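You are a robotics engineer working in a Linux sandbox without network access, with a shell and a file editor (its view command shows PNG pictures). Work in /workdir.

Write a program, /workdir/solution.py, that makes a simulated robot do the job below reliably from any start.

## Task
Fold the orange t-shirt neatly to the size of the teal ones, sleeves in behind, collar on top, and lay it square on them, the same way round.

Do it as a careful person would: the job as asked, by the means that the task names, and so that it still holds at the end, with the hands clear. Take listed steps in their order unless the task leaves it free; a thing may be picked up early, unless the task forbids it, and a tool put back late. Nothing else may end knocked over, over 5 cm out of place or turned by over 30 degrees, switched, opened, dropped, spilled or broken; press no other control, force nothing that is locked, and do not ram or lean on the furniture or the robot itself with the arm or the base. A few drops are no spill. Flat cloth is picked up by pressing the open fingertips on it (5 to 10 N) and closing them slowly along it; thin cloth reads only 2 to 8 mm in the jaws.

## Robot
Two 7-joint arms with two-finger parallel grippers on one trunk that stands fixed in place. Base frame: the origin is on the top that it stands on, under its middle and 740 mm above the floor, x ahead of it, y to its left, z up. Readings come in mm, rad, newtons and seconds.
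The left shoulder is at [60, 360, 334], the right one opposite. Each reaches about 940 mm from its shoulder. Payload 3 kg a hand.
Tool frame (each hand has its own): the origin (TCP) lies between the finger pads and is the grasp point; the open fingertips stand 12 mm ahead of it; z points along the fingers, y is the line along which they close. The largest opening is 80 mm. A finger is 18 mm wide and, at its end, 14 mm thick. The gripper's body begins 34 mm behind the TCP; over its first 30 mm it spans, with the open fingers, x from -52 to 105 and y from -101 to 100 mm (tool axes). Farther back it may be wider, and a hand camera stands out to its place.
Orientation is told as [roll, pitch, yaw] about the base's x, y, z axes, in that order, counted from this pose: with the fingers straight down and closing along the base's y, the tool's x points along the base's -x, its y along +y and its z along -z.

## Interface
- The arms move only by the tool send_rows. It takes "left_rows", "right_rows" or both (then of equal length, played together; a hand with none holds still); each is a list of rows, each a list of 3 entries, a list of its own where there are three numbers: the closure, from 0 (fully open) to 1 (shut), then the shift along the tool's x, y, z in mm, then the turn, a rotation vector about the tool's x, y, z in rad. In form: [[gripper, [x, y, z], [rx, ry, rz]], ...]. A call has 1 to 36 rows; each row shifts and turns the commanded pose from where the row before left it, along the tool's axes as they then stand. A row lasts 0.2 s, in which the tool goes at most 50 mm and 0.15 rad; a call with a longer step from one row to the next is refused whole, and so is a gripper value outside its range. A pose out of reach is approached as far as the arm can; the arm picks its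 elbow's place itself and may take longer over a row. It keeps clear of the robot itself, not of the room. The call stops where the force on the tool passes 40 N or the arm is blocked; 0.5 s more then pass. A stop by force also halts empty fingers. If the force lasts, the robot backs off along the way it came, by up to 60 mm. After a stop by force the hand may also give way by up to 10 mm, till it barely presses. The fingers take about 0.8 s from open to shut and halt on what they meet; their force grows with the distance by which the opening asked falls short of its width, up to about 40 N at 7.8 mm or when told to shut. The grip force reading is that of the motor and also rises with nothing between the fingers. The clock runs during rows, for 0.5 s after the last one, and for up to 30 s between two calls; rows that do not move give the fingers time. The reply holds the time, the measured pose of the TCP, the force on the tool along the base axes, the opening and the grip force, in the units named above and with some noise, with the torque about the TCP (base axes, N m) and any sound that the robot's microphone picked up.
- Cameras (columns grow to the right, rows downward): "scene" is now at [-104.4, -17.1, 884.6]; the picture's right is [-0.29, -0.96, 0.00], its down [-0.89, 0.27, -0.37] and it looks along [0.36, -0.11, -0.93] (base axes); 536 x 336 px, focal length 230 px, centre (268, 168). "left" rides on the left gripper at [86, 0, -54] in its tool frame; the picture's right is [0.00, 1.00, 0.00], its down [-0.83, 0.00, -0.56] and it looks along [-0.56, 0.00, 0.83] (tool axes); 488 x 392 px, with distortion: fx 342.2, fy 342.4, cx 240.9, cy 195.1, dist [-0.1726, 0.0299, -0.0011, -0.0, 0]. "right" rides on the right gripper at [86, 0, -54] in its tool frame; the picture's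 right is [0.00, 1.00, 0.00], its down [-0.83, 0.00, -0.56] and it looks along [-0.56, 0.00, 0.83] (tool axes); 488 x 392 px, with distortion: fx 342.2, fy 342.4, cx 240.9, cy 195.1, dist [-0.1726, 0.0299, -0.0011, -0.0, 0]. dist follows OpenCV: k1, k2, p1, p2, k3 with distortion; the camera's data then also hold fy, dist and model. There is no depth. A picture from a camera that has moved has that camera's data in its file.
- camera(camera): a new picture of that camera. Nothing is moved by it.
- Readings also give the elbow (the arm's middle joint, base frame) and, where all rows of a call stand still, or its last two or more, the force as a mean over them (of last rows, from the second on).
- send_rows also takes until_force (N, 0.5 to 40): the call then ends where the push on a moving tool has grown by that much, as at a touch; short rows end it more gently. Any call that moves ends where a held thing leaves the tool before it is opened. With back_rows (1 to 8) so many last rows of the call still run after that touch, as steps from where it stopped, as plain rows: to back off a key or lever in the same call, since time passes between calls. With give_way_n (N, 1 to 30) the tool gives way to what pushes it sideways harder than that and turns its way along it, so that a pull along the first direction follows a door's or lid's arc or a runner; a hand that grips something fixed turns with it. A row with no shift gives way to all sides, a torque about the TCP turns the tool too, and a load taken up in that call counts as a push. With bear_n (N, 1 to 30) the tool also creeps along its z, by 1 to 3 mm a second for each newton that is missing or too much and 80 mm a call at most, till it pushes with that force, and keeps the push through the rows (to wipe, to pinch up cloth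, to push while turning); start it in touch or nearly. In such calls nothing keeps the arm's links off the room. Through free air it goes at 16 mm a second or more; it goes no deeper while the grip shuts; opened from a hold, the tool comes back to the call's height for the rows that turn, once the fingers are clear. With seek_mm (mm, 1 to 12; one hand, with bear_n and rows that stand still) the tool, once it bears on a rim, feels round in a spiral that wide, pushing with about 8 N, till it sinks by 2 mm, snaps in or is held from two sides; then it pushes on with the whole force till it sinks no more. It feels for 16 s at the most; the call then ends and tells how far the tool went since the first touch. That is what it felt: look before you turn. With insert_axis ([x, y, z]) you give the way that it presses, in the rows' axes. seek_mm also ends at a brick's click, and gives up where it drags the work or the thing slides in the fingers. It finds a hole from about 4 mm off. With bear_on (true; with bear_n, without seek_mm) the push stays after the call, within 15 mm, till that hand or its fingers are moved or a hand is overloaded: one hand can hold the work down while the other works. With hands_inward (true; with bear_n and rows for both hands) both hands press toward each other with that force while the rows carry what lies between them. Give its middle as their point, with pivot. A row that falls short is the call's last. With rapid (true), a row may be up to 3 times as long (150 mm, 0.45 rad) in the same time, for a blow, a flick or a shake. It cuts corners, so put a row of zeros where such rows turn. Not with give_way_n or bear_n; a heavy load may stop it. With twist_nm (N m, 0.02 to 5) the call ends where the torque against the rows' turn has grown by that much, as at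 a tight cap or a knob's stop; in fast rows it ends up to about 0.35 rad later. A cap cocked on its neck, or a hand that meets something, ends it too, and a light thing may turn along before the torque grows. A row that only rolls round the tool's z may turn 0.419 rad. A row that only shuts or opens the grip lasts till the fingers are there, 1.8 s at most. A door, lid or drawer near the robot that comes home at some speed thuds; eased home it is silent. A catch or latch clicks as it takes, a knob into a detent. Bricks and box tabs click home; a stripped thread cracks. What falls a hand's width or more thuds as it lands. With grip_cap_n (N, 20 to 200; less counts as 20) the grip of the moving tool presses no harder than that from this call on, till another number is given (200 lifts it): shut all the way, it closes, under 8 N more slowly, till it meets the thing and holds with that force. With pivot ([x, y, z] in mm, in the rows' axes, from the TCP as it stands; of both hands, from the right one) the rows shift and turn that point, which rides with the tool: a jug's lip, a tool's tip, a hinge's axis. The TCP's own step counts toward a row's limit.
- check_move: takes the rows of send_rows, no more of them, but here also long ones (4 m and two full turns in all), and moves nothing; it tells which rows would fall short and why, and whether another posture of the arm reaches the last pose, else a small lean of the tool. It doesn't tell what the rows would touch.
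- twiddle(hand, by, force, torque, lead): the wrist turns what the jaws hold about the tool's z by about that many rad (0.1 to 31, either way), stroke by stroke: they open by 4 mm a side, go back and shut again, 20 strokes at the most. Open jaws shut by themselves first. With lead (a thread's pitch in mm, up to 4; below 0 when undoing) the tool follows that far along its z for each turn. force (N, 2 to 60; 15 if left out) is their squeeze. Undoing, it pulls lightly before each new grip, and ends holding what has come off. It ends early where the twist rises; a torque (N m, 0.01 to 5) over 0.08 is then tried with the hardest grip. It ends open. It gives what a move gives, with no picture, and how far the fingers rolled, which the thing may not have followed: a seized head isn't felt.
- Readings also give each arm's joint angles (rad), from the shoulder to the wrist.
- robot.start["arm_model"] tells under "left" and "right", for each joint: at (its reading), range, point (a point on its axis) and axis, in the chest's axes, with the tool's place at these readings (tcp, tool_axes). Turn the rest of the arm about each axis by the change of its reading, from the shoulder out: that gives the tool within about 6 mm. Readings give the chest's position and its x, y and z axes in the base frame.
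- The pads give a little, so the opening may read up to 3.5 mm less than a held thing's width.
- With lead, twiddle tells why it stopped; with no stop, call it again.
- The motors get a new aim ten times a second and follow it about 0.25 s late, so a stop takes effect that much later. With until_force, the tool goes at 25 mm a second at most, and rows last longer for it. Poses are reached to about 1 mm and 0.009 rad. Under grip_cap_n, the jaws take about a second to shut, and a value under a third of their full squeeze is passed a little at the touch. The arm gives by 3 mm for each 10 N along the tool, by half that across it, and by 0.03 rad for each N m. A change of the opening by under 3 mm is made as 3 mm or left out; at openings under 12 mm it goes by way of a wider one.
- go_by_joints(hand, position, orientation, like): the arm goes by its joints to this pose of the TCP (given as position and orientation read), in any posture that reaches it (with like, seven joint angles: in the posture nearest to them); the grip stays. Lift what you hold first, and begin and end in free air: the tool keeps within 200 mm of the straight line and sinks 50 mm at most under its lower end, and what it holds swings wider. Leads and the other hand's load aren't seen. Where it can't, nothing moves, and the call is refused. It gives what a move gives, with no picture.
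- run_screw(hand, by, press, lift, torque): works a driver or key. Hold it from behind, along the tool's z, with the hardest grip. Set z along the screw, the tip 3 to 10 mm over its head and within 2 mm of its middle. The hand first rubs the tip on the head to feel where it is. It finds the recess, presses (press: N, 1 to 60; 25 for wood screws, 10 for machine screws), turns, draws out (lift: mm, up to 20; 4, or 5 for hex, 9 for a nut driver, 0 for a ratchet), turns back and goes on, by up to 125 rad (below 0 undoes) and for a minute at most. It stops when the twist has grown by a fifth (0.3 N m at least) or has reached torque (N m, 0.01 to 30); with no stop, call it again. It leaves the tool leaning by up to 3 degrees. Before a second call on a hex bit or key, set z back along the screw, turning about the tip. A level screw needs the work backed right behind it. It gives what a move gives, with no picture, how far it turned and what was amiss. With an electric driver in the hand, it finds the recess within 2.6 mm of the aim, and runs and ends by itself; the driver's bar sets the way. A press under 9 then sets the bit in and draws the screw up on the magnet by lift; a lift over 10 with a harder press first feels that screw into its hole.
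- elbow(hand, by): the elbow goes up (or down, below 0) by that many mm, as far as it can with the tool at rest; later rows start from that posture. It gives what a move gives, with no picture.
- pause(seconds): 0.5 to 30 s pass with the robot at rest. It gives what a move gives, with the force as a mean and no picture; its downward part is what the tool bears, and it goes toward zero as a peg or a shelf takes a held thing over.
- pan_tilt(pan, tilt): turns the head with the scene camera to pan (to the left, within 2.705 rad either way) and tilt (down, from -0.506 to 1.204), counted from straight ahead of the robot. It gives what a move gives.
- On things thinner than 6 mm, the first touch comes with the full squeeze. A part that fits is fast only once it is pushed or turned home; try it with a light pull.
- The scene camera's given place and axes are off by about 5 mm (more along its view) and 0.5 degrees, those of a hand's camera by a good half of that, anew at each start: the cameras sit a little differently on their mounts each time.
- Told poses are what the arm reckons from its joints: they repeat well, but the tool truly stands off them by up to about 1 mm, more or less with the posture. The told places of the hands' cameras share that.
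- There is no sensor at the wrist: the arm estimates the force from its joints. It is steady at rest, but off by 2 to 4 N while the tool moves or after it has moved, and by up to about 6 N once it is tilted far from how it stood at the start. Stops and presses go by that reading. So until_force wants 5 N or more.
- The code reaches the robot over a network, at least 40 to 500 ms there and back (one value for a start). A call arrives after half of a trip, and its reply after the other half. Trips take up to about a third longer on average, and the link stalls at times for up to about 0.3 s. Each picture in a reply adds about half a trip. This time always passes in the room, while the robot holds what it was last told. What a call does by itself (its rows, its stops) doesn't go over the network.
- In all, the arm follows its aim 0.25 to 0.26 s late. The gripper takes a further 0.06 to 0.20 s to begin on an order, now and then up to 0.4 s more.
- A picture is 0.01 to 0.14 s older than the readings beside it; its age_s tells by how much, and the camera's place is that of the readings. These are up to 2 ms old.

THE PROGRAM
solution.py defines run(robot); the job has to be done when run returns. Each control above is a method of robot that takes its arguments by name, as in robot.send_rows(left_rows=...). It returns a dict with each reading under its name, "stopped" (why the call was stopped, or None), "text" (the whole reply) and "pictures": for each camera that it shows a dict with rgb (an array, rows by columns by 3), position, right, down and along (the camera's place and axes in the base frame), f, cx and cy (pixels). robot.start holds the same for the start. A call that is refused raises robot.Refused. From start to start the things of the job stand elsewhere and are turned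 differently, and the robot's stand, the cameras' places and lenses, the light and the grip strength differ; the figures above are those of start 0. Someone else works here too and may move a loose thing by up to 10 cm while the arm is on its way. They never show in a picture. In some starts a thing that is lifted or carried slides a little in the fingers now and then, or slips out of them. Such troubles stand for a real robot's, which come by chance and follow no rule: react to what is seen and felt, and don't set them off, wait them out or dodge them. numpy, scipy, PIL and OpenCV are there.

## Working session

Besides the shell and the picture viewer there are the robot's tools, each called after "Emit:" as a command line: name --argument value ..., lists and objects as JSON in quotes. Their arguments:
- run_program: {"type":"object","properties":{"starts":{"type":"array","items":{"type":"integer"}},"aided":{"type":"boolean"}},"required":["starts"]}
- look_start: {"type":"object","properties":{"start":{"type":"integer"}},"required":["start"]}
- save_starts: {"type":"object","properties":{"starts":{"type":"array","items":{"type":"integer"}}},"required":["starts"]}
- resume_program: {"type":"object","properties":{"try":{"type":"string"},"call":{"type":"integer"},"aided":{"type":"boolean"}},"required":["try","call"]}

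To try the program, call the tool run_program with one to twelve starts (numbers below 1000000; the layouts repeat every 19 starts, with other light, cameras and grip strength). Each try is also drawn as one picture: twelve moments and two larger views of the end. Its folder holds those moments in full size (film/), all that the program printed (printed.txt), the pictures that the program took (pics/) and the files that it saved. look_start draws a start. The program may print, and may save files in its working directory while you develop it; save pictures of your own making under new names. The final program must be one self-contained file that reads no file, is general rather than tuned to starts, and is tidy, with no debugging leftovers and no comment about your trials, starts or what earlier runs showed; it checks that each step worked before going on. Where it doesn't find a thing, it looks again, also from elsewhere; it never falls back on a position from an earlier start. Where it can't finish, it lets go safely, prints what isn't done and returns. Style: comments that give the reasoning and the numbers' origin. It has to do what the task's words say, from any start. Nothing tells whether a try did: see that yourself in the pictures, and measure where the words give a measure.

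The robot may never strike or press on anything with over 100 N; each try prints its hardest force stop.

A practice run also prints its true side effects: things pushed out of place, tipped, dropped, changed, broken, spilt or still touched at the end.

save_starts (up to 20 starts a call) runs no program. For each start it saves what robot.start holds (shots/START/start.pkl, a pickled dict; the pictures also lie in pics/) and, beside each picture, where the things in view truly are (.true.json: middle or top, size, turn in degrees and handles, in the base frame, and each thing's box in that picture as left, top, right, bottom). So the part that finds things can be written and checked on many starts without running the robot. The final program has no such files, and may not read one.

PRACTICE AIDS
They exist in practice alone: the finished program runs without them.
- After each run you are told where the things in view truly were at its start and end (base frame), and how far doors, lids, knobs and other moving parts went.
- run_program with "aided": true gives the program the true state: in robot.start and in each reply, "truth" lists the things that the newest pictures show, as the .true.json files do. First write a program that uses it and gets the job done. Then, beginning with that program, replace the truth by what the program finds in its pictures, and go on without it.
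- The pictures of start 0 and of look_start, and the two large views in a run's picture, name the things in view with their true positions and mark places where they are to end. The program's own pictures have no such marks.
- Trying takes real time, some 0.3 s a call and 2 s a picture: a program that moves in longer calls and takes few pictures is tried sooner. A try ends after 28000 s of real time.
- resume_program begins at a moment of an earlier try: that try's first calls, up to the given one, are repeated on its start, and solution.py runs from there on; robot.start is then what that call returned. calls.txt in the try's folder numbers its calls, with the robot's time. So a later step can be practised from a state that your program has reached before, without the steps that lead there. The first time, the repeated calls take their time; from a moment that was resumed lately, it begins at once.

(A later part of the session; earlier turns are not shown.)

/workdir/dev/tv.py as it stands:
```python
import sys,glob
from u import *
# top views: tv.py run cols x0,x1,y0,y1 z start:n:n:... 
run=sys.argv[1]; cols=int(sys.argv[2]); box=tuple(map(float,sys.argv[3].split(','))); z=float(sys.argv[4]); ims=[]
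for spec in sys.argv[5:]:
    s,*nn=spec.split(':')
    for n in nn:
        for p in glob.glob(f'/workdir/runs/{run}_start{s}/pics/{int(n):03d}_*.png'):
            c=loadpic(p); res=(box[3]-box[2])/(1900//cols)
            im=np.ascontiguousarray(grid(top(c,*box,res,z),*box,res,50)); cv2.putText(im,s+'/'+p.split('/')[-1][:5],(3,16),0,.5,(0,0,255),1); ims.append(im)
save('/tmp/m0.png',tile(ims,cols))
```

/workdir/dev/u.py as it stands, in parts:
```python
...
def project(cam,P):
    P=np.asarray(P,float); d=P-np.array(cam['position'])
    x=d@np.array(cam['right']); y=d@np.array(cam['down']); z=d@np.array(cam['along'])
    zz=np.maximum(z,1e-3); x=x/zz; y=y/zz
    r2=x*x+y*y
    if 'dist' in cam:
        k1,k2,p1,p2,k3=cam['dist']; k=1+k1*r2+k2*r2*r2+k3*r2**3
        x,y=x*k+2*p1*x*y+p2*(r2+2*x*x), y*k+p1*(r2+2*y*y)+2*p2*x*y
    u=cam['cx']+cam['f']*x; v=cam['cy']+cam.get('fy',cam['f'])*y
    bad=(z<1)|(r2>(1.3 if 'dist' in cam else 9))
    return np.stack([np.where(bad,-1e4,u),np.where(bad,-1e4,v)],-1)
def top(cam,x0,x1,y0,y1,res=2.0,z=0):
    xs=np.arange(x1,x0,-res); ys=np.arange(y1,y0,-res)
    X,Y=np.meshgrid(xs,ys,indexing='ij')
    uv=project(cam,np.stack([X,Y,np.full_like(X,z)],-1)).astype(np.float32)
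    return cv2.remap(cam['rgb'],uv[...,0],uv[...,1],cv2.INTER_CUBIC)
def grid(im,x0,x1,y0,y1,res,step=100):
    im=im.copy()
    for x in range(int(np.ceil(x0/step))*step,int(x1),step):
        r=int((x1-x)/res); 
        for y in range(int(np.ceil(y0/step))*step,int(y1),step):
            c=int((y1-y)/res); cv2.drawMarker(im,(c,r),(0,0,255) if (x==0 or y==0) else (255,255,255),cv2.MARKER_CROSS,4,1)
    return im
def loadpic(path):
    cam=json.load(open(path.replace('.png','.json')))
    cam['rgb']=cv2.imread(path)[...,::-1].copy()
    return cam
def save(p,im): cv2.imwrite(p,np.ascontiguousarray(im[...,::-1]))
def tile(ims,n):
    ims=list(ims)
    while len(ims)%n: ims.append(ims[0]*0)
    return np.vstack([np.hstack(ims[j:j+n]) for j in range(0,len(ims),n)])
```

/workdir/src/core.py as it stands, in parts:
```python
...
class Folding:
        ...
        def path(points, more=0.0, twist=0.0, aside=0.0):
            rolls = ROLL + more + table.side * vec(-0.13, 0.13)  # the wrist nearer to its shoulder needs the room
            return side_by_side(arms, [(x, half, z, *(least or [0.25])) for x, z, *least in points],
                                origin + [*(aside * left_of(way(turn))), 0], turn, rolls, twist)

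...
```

View /tmp/m0.png

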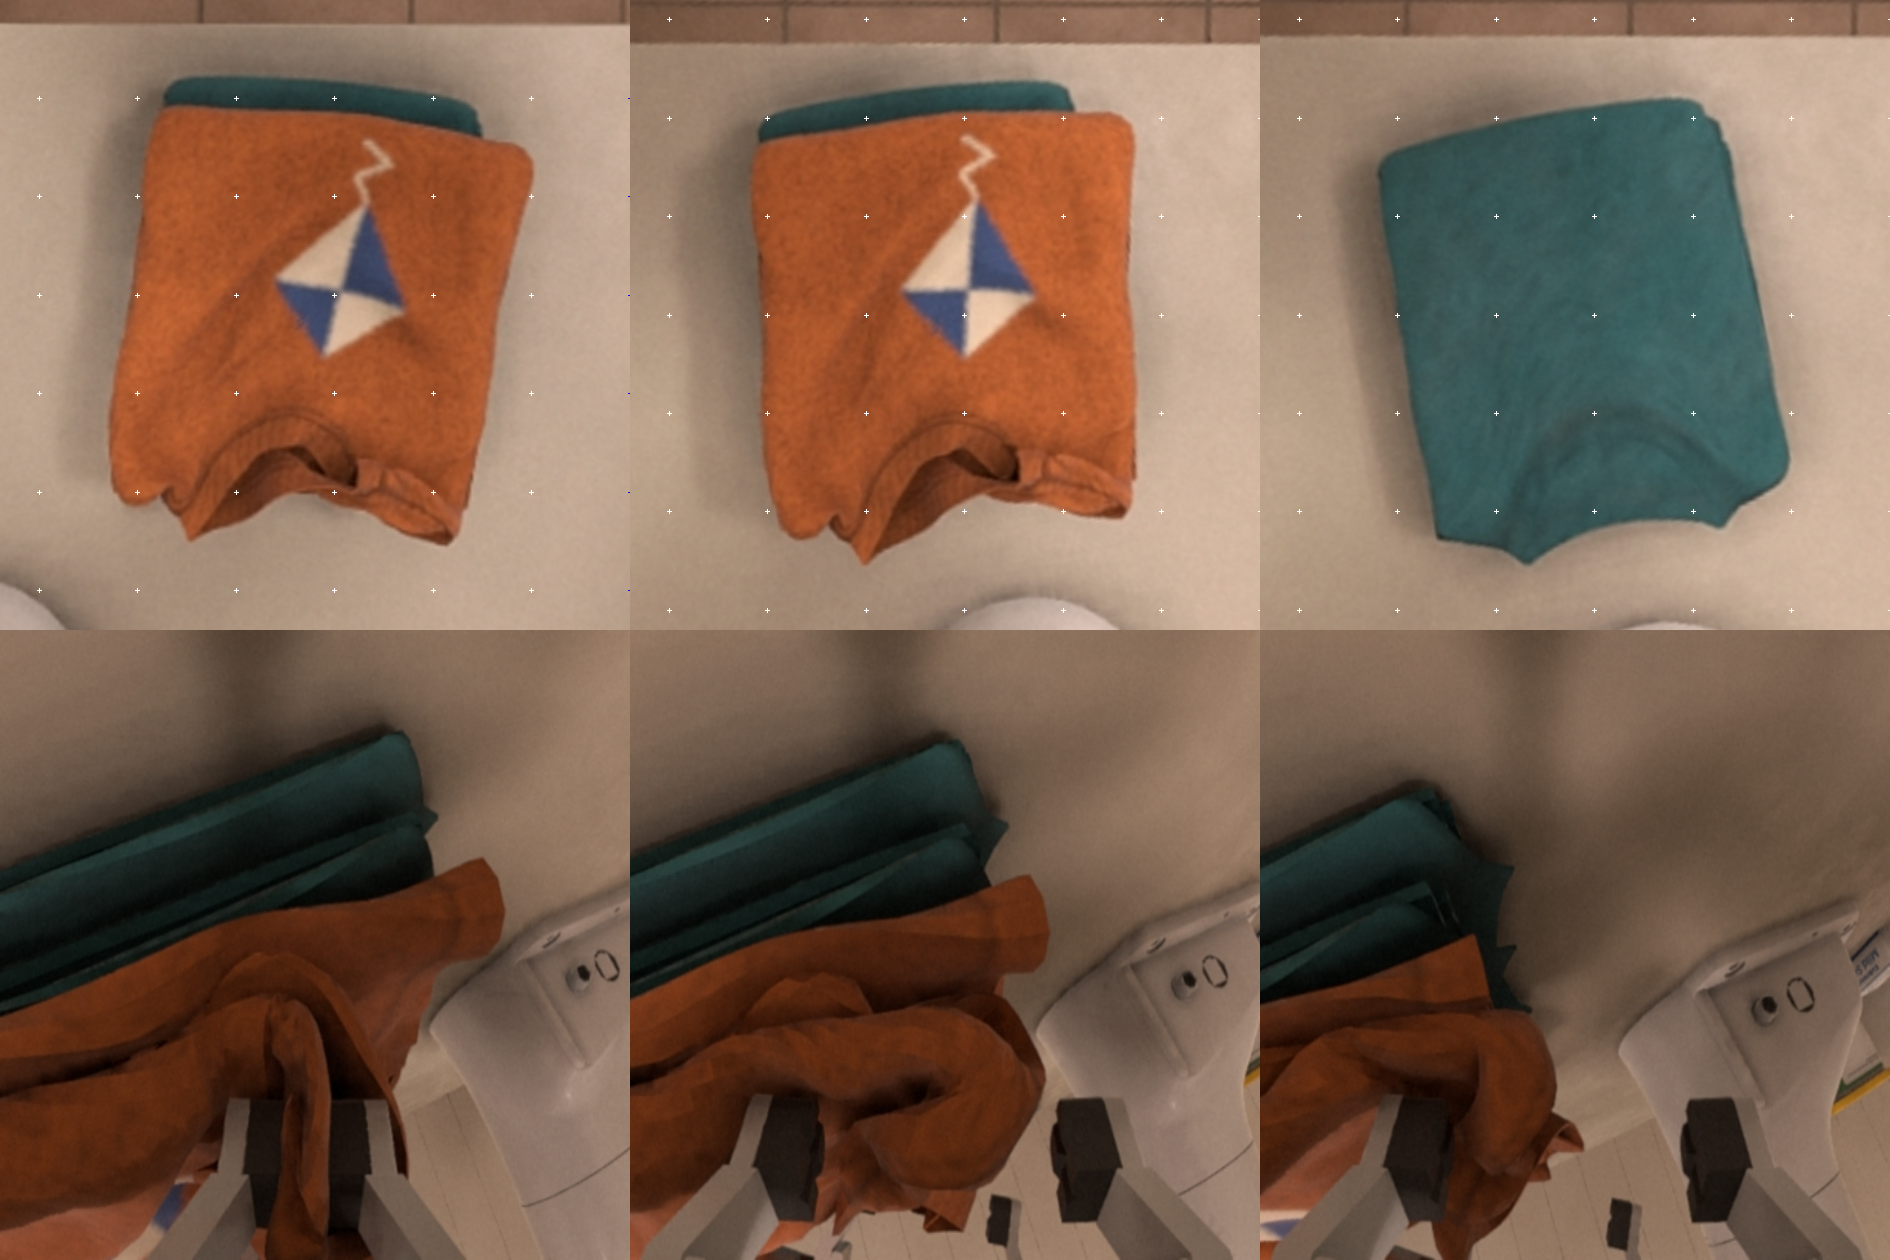

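```bash
cd /workdir/dev; python - <<'EOF'
from u import *
import glob,os,re
ims=[]
for s in (67,63,68,62,57,59):
    calls=open(f'/workdir/runs/063_start{s}/calls.txt').read().split('\n')
    ps=sorted(glob.glob(f'/workdir/runs/063_start{s}/pics/*_right.png'))
    sel=[]
    for p in ps:
        c=loadpic(p)
        if c['position'][2]>440 and abs(c['position'][1]+90)<60 and c['position'][0]>300: sel.append((p,c))
    print(s,[os.path.basename(p)[:3] for p,_ in sel])
    k=4 if s in (67,63,68,62) else 3
    for p,c in (sel[-k],sel[-k+2]):
        box=(110,510,-360,200); res=560/470
        im=np.ascontiguousarray(grid(top(c,*box,res,4),*box,res,50)); cv2.putText(im,f'{s}/'+os.path.basename(p)[:3],(3,16),0,.5,(0,0,255),1); ims.append(im)
save('/tmp/m0.png',tile(ims,4))
EOF
```

```text
67 ['051', '072', '092', '111', '147']
63 ['048', '069', '090', '108', '124']
68 ['050', '072', '093', '112', '137']
62 ['069', '089', '109', '128', '152']
57 ['017', '019', '020', '039', '068', '088', '108', '129']
59 ['049', '069', '090', '109']
```

View /tmp/m0.png

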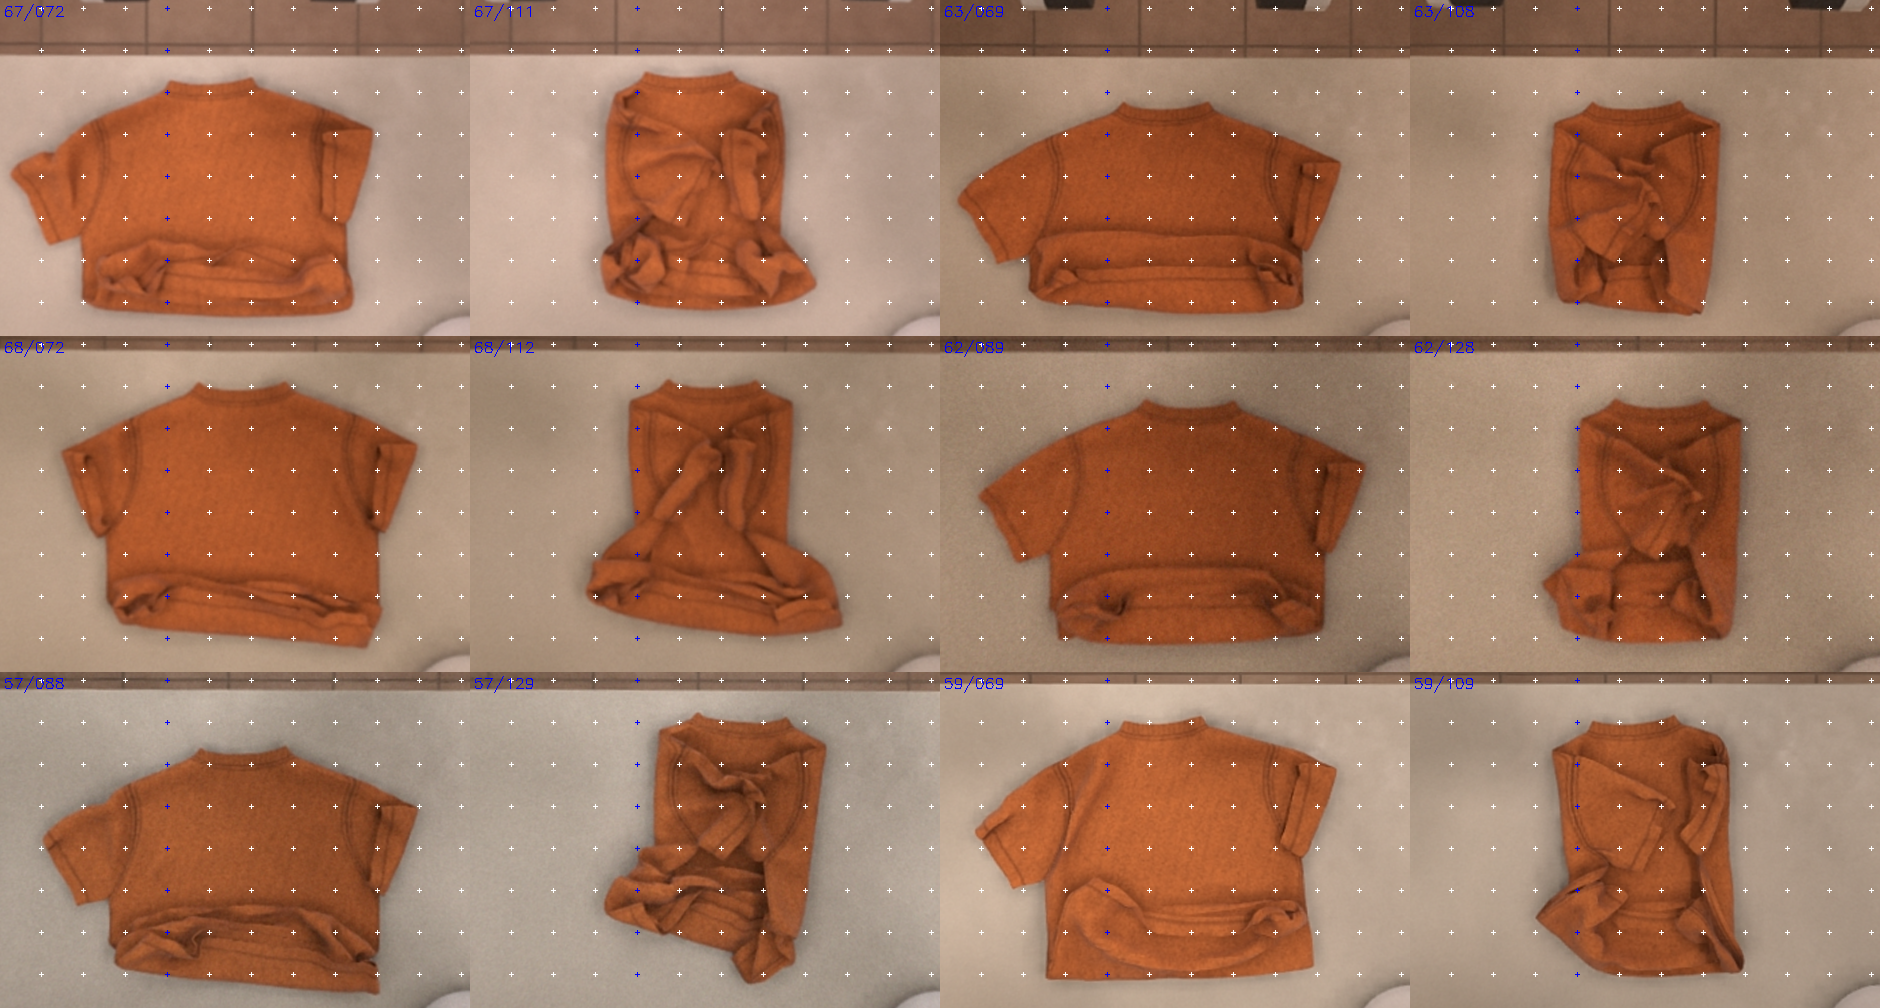

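```bash
cd /workdir/dev; for s in 67 59; do echo == $s; grep -vE "^(pic|  teal|SHUT)" ../runs/063_start$s/log.txt | awk '/== flat/{f=1} /== sleeves/{f=0} f' | cut -c1-150 | head -32; ls ../runs/063_start$s/pics/*.png | sed 's/.*\///' | awk -F_ '$1>66 && $1<112' | tr '\n' ' '; done
```

```text
== 67
== flat
jump t=111.7 r=843 l [440 480 320] F-1 g35.6 u-143 q[-0.3 -0.5 -0.   2.5 -0.   1.1 -0.8] 
jump t=115.2 r=846 r [376 -77 441] F-0 g36.0 u-33 q[ 0.8 -0.1 -0.2  1.9  0.3  1.9  0.6] 
collar [417.52307692 -51.65985976] 0.039978687123290134 3.838809495315108 (None, None)
sleeve -1 179.3921649057171 [ 312.06093677 -235.41396665]
jump t=118.7 r=851 r [ 440 -480  320] F0 g36.0 u-144 q[-0.3 -0.5 -0.   2.5 -0.   1.1 -0.8] 
jump t=122.3 r=854 l [ 311 -221  129] F0 g35.6 u53 q[ 1.1  0.5  0.   1.9 -0.   0.8  1.2] 
send t=124.4 r=859 l [ 311 -222   16] F-2 g38.8 u79 q[ 1.1  0.7  0.   1.9 -0.   0.6  1.2] 
send t=125.9 r=869 l [ 311 -222    5] F8 g39.1 u81 q[ 1.1  0.8  0.   1.8 -0.   0.6  1.2] 
send t=128.0 r=889 l [ 312 -210    5] F10 g4.0 u80 q[ 1.1  0.7  0.   1.9 -0.   0.5  1.2] 
send t=130.4 r=915 l [ 307 -109   20] F-1 g4.0 u88 q[0.9 0.5 0.2 2.4 0.1 0.1 1. ] 
jump t=132.5 r=936 r [ 404 -337  400] F-1 g36.0 u-90 q[ 0.  -0.3  0.   2.1  0.   1.9  0.1] 
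crease -1 [  0.         106.33814984]
send t=134.4 r=950 l [305 -68  20] F0 g4.0 u90 q[0.8 0.5 0.2 2.5 0.1 0.  0.9] 
crease -1 [87.38389763 85.64000832]
send t=136.8 r=967 l [304 -53  42] F-1 g63.9 u159 q[ 0.1  0.6  0.8  2.6  0.1 -0.1  0.7] 
send t=138.6 r=971 l [304 -37 129] F-1 g63.9 u29 q[ 0.4  0.1  0.6  2.5 -0.2  0.5  1.2] 
jump t=142.3 r=974 l [440 480 320] F0 g63.9 u-143 q[-0.3 -0.5 -0.   2.5 -0.   1.1 -0.8] 
jump t=144.5 r=976 r [376 -76 439] F-1 g36.0 u-31 q[ 0.8 -0.1 -0.3  1.9  0.3  1.9  0.6] 
collar [419.52307692 -49.65985976] 0.039978687123290134 3.9289254925074393 (None, None)
sleeve 1 237.34306219072974 [297.60520996 182.99628631]
jump t=147.6 r=979 r [298 169 130] F0 g36.0 u38 q[ 1.1  0.4  0.   2.1 -0.   0.7  1.1] 
send t=149.8 r=984 r [298 169  15] F-1 g40.0 u69 q[ 1.1  0.6  0.   2.1 -0.   0.5  1.1] 
send t=151.4 r=992 r [298 169   3] F5 g40.0 u71 q[ 1.1  0.6  0.   2.1 -0.   0.4  1.1] 
send t=158.1 r=1029 r [299 157   3] F4 g4.0 u71 q[ 1.1  0.6  0.   2.1 -0.   0.4  1.1] 
send t=161.5 r=1051 r [307 -60  20] F-1 g3.7 u87 q[ 0.6  0.4  0.5  2.7  1.2 -0.  -0.2] 
jump t=164.0 r=1066 l [383 225 400] F-2 g63.9 u-85 q[ 0.4 -0.3 -0.1  2.1  0.2  1.8  0.3] 
crease 1 [96.98051967 98.5650988 ]
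send t=165.6 r=1077 r [327 -78  21] F-0 g3.7 u87 q[ 0.5  0.4  0.4  2.7  1.1 -0.  -0.3] 
crease 1 [86.99276953 85.78922141]
send t=168.7 r=1101 r [329 -92  42] F-1 g63.9 u77 q[ 0.1  0.3  0.7  2.7  1.4  0.2 -0.7] 
send t=170.5 r=1112 r [ 329 -107  128] F-1 g63.9 u-63 q[ 0.1 -0.2  0.7  2.8  0.2  0.5  0.5] 
072_right.png 077_left.png 084_right.png 086_right.png 092_right.png 096_right.png 103_left.png 105_left.png 111_right.png == 59
== flat
jump t=107.8 r=746 l [440 480 320] F-0 g36.2 u-143 q[-0.3 -0.5 -0.   2.5 -0.   1.1 -0.8] 
jump t=111.3 r=751 r [ 427 -100  440] F-2 g36.4 u-7 q[0.3 0.  0.1 1.7 0.3 1.9 0.5] 
collar [449.30161517 -69.77774991] 1.1102230246251565e-16 4.7278786572904234 (None, None)
sleeve -1 178.75580471870475 [ 335.77538916 -248.53355462]
jump t=114.5 r=755 r [ 440 -480  320] F1 g36.4 u-143 q[-0.3 -0.5 -0.   2.5 -0.   1.1 -0.8] 
jump t=118.1 r=759 l [ 335 -235  130] F-0 g36.2 u63 q[ 1.1  0.6  0.   1.8 -0.   0.8  1.1] 
send t=120.3 r=765 l [ 336 -235   15] F2 g40.1 u87 q[ 1.1  0.8  0.   1.8 -0.   0.6  1.2] 
send t=122.0 r=783 l [ 336 -235    4] F7 g40.3 u89 q[ 1.1  0.8  0.   1.7 -0.   0.6  1.2] 
send t=124.3 r=808 l [ 336 -223    4] F6 g5.2 u88 q[ 1.1  0.8  0.   1.8 -0.   0.6  1.1] 
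send t=126.7 r=835 l [ 336 -124   21] F-2 g4.5 u96 q[0.9 0.6 0.2 2.3 0.1 0.1 0.9] 
jump t=128.8 r=861 r [ 424 -350  400] F-0 g36.4 u-69 q[ 0.  -0.2  0.   2.   0.   1.9  0. ] 
crease -1 [ 0.         97.07930914]
send t=130.6 r=887 l [ 335 -101   20] F-1 g4.5 u97 q[0.8 0.5 0.2 2.3 0.2 0.1 0.8] 
crease -1 [ 0.         85.53781066]
send t=133.6 r=924 l [335 -86  42] F-2 g64.4 u149 q[ 0.3  0.6  0.6  2.5  0.2 -0.1  0.6] 
send t=135.5 r=926 l [336 -70 128] F-1 g64.4 u43 q[ 0.7  0.2  0.3  2.4 -0.1  0.6  1.1] 
jump t=139.0 r=930 l [440 480 320] F-0 g64.4 u-143 q[-0.3 -0.5 -0.   2.5 -0.   1.1 -0.8] 
jump t=141.4 r=933 r [ 427 -101  440] F-0 g36.4 u-8 q[0.2 0.  0.3 1.7 0.3 1.9 0.5] 
collar [453.36615385 -61.77774991] 0.059928155121207964 4.01437003376042 (None, None)
sleeve 1 229.54201354531327 [314.81649044 159.86408827]
jump t=145.4 r=937 r [316 146 130] F0 g36.4 u39 q[ 1.1  0.3  0.   2.2 -0.   0.6  1.1] 
send t=147.6 r=942 r [316 146  15] F0 g40.3 u73 q[ 1.1  0.6  0.   2.1 -0.   0.4  1.1] 
send t=149.2 r=950 r [316 146   3] F7 g40.5 u76 q[ 1.1  0.6  0.   2.1 -0.   0.4  1.1] 
send t=156.3 r=993 r [317 133   3] F6 g2.9 u76 q[ 1.1  0.6  0.   2.2 -0.   0.4  1.1] 
send t=159.8 r=1016 r [329 -67  20] F1 g2.9 u91 q[ 0.5  0.4  0.5  2.7  1.  -0.  -0.2] 
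jump t=162.3 r=1033 l [412 210 400] F1 g64.4 u-57 q[ 0.4 -0.2 -0.1  2.   0.2  1.8  0.3] 
crease 1 [101.98779003 102.91482808]
send t=164.0 r=1045 r [349 -94  20] F0 g2.9 u94 q[ 0.4  0.4  0.5  2.7  1.  -0.  -0.3] 
crease 1 [91.41462433 83.5785428 ]
send t=166.3 r=1062 r [ 348 -110   41] F-1 g63.5 u90 q[-0.1  0.3  0.8  2.7  1.2  0.2 -0.6] 
send t=168.3 r=1072 r [ 350 -125  127] F-1 g63.5 u-63 q[-0.1 -0.2  0.9  2.8  0.3  0.5  0.4] 
069_right.png 074_left.png 082_right.png 084_right.png 090_right.png 093_right.png 101_left.png 103_left.png 109_right.png 
```

```bash
cd /workdir/dev; python tv.py 063 4 170,500,-290,110 6 67:84:86:92:111 59:82:84:90:109 63:81:83:90:108
```

```text
(no output)
```

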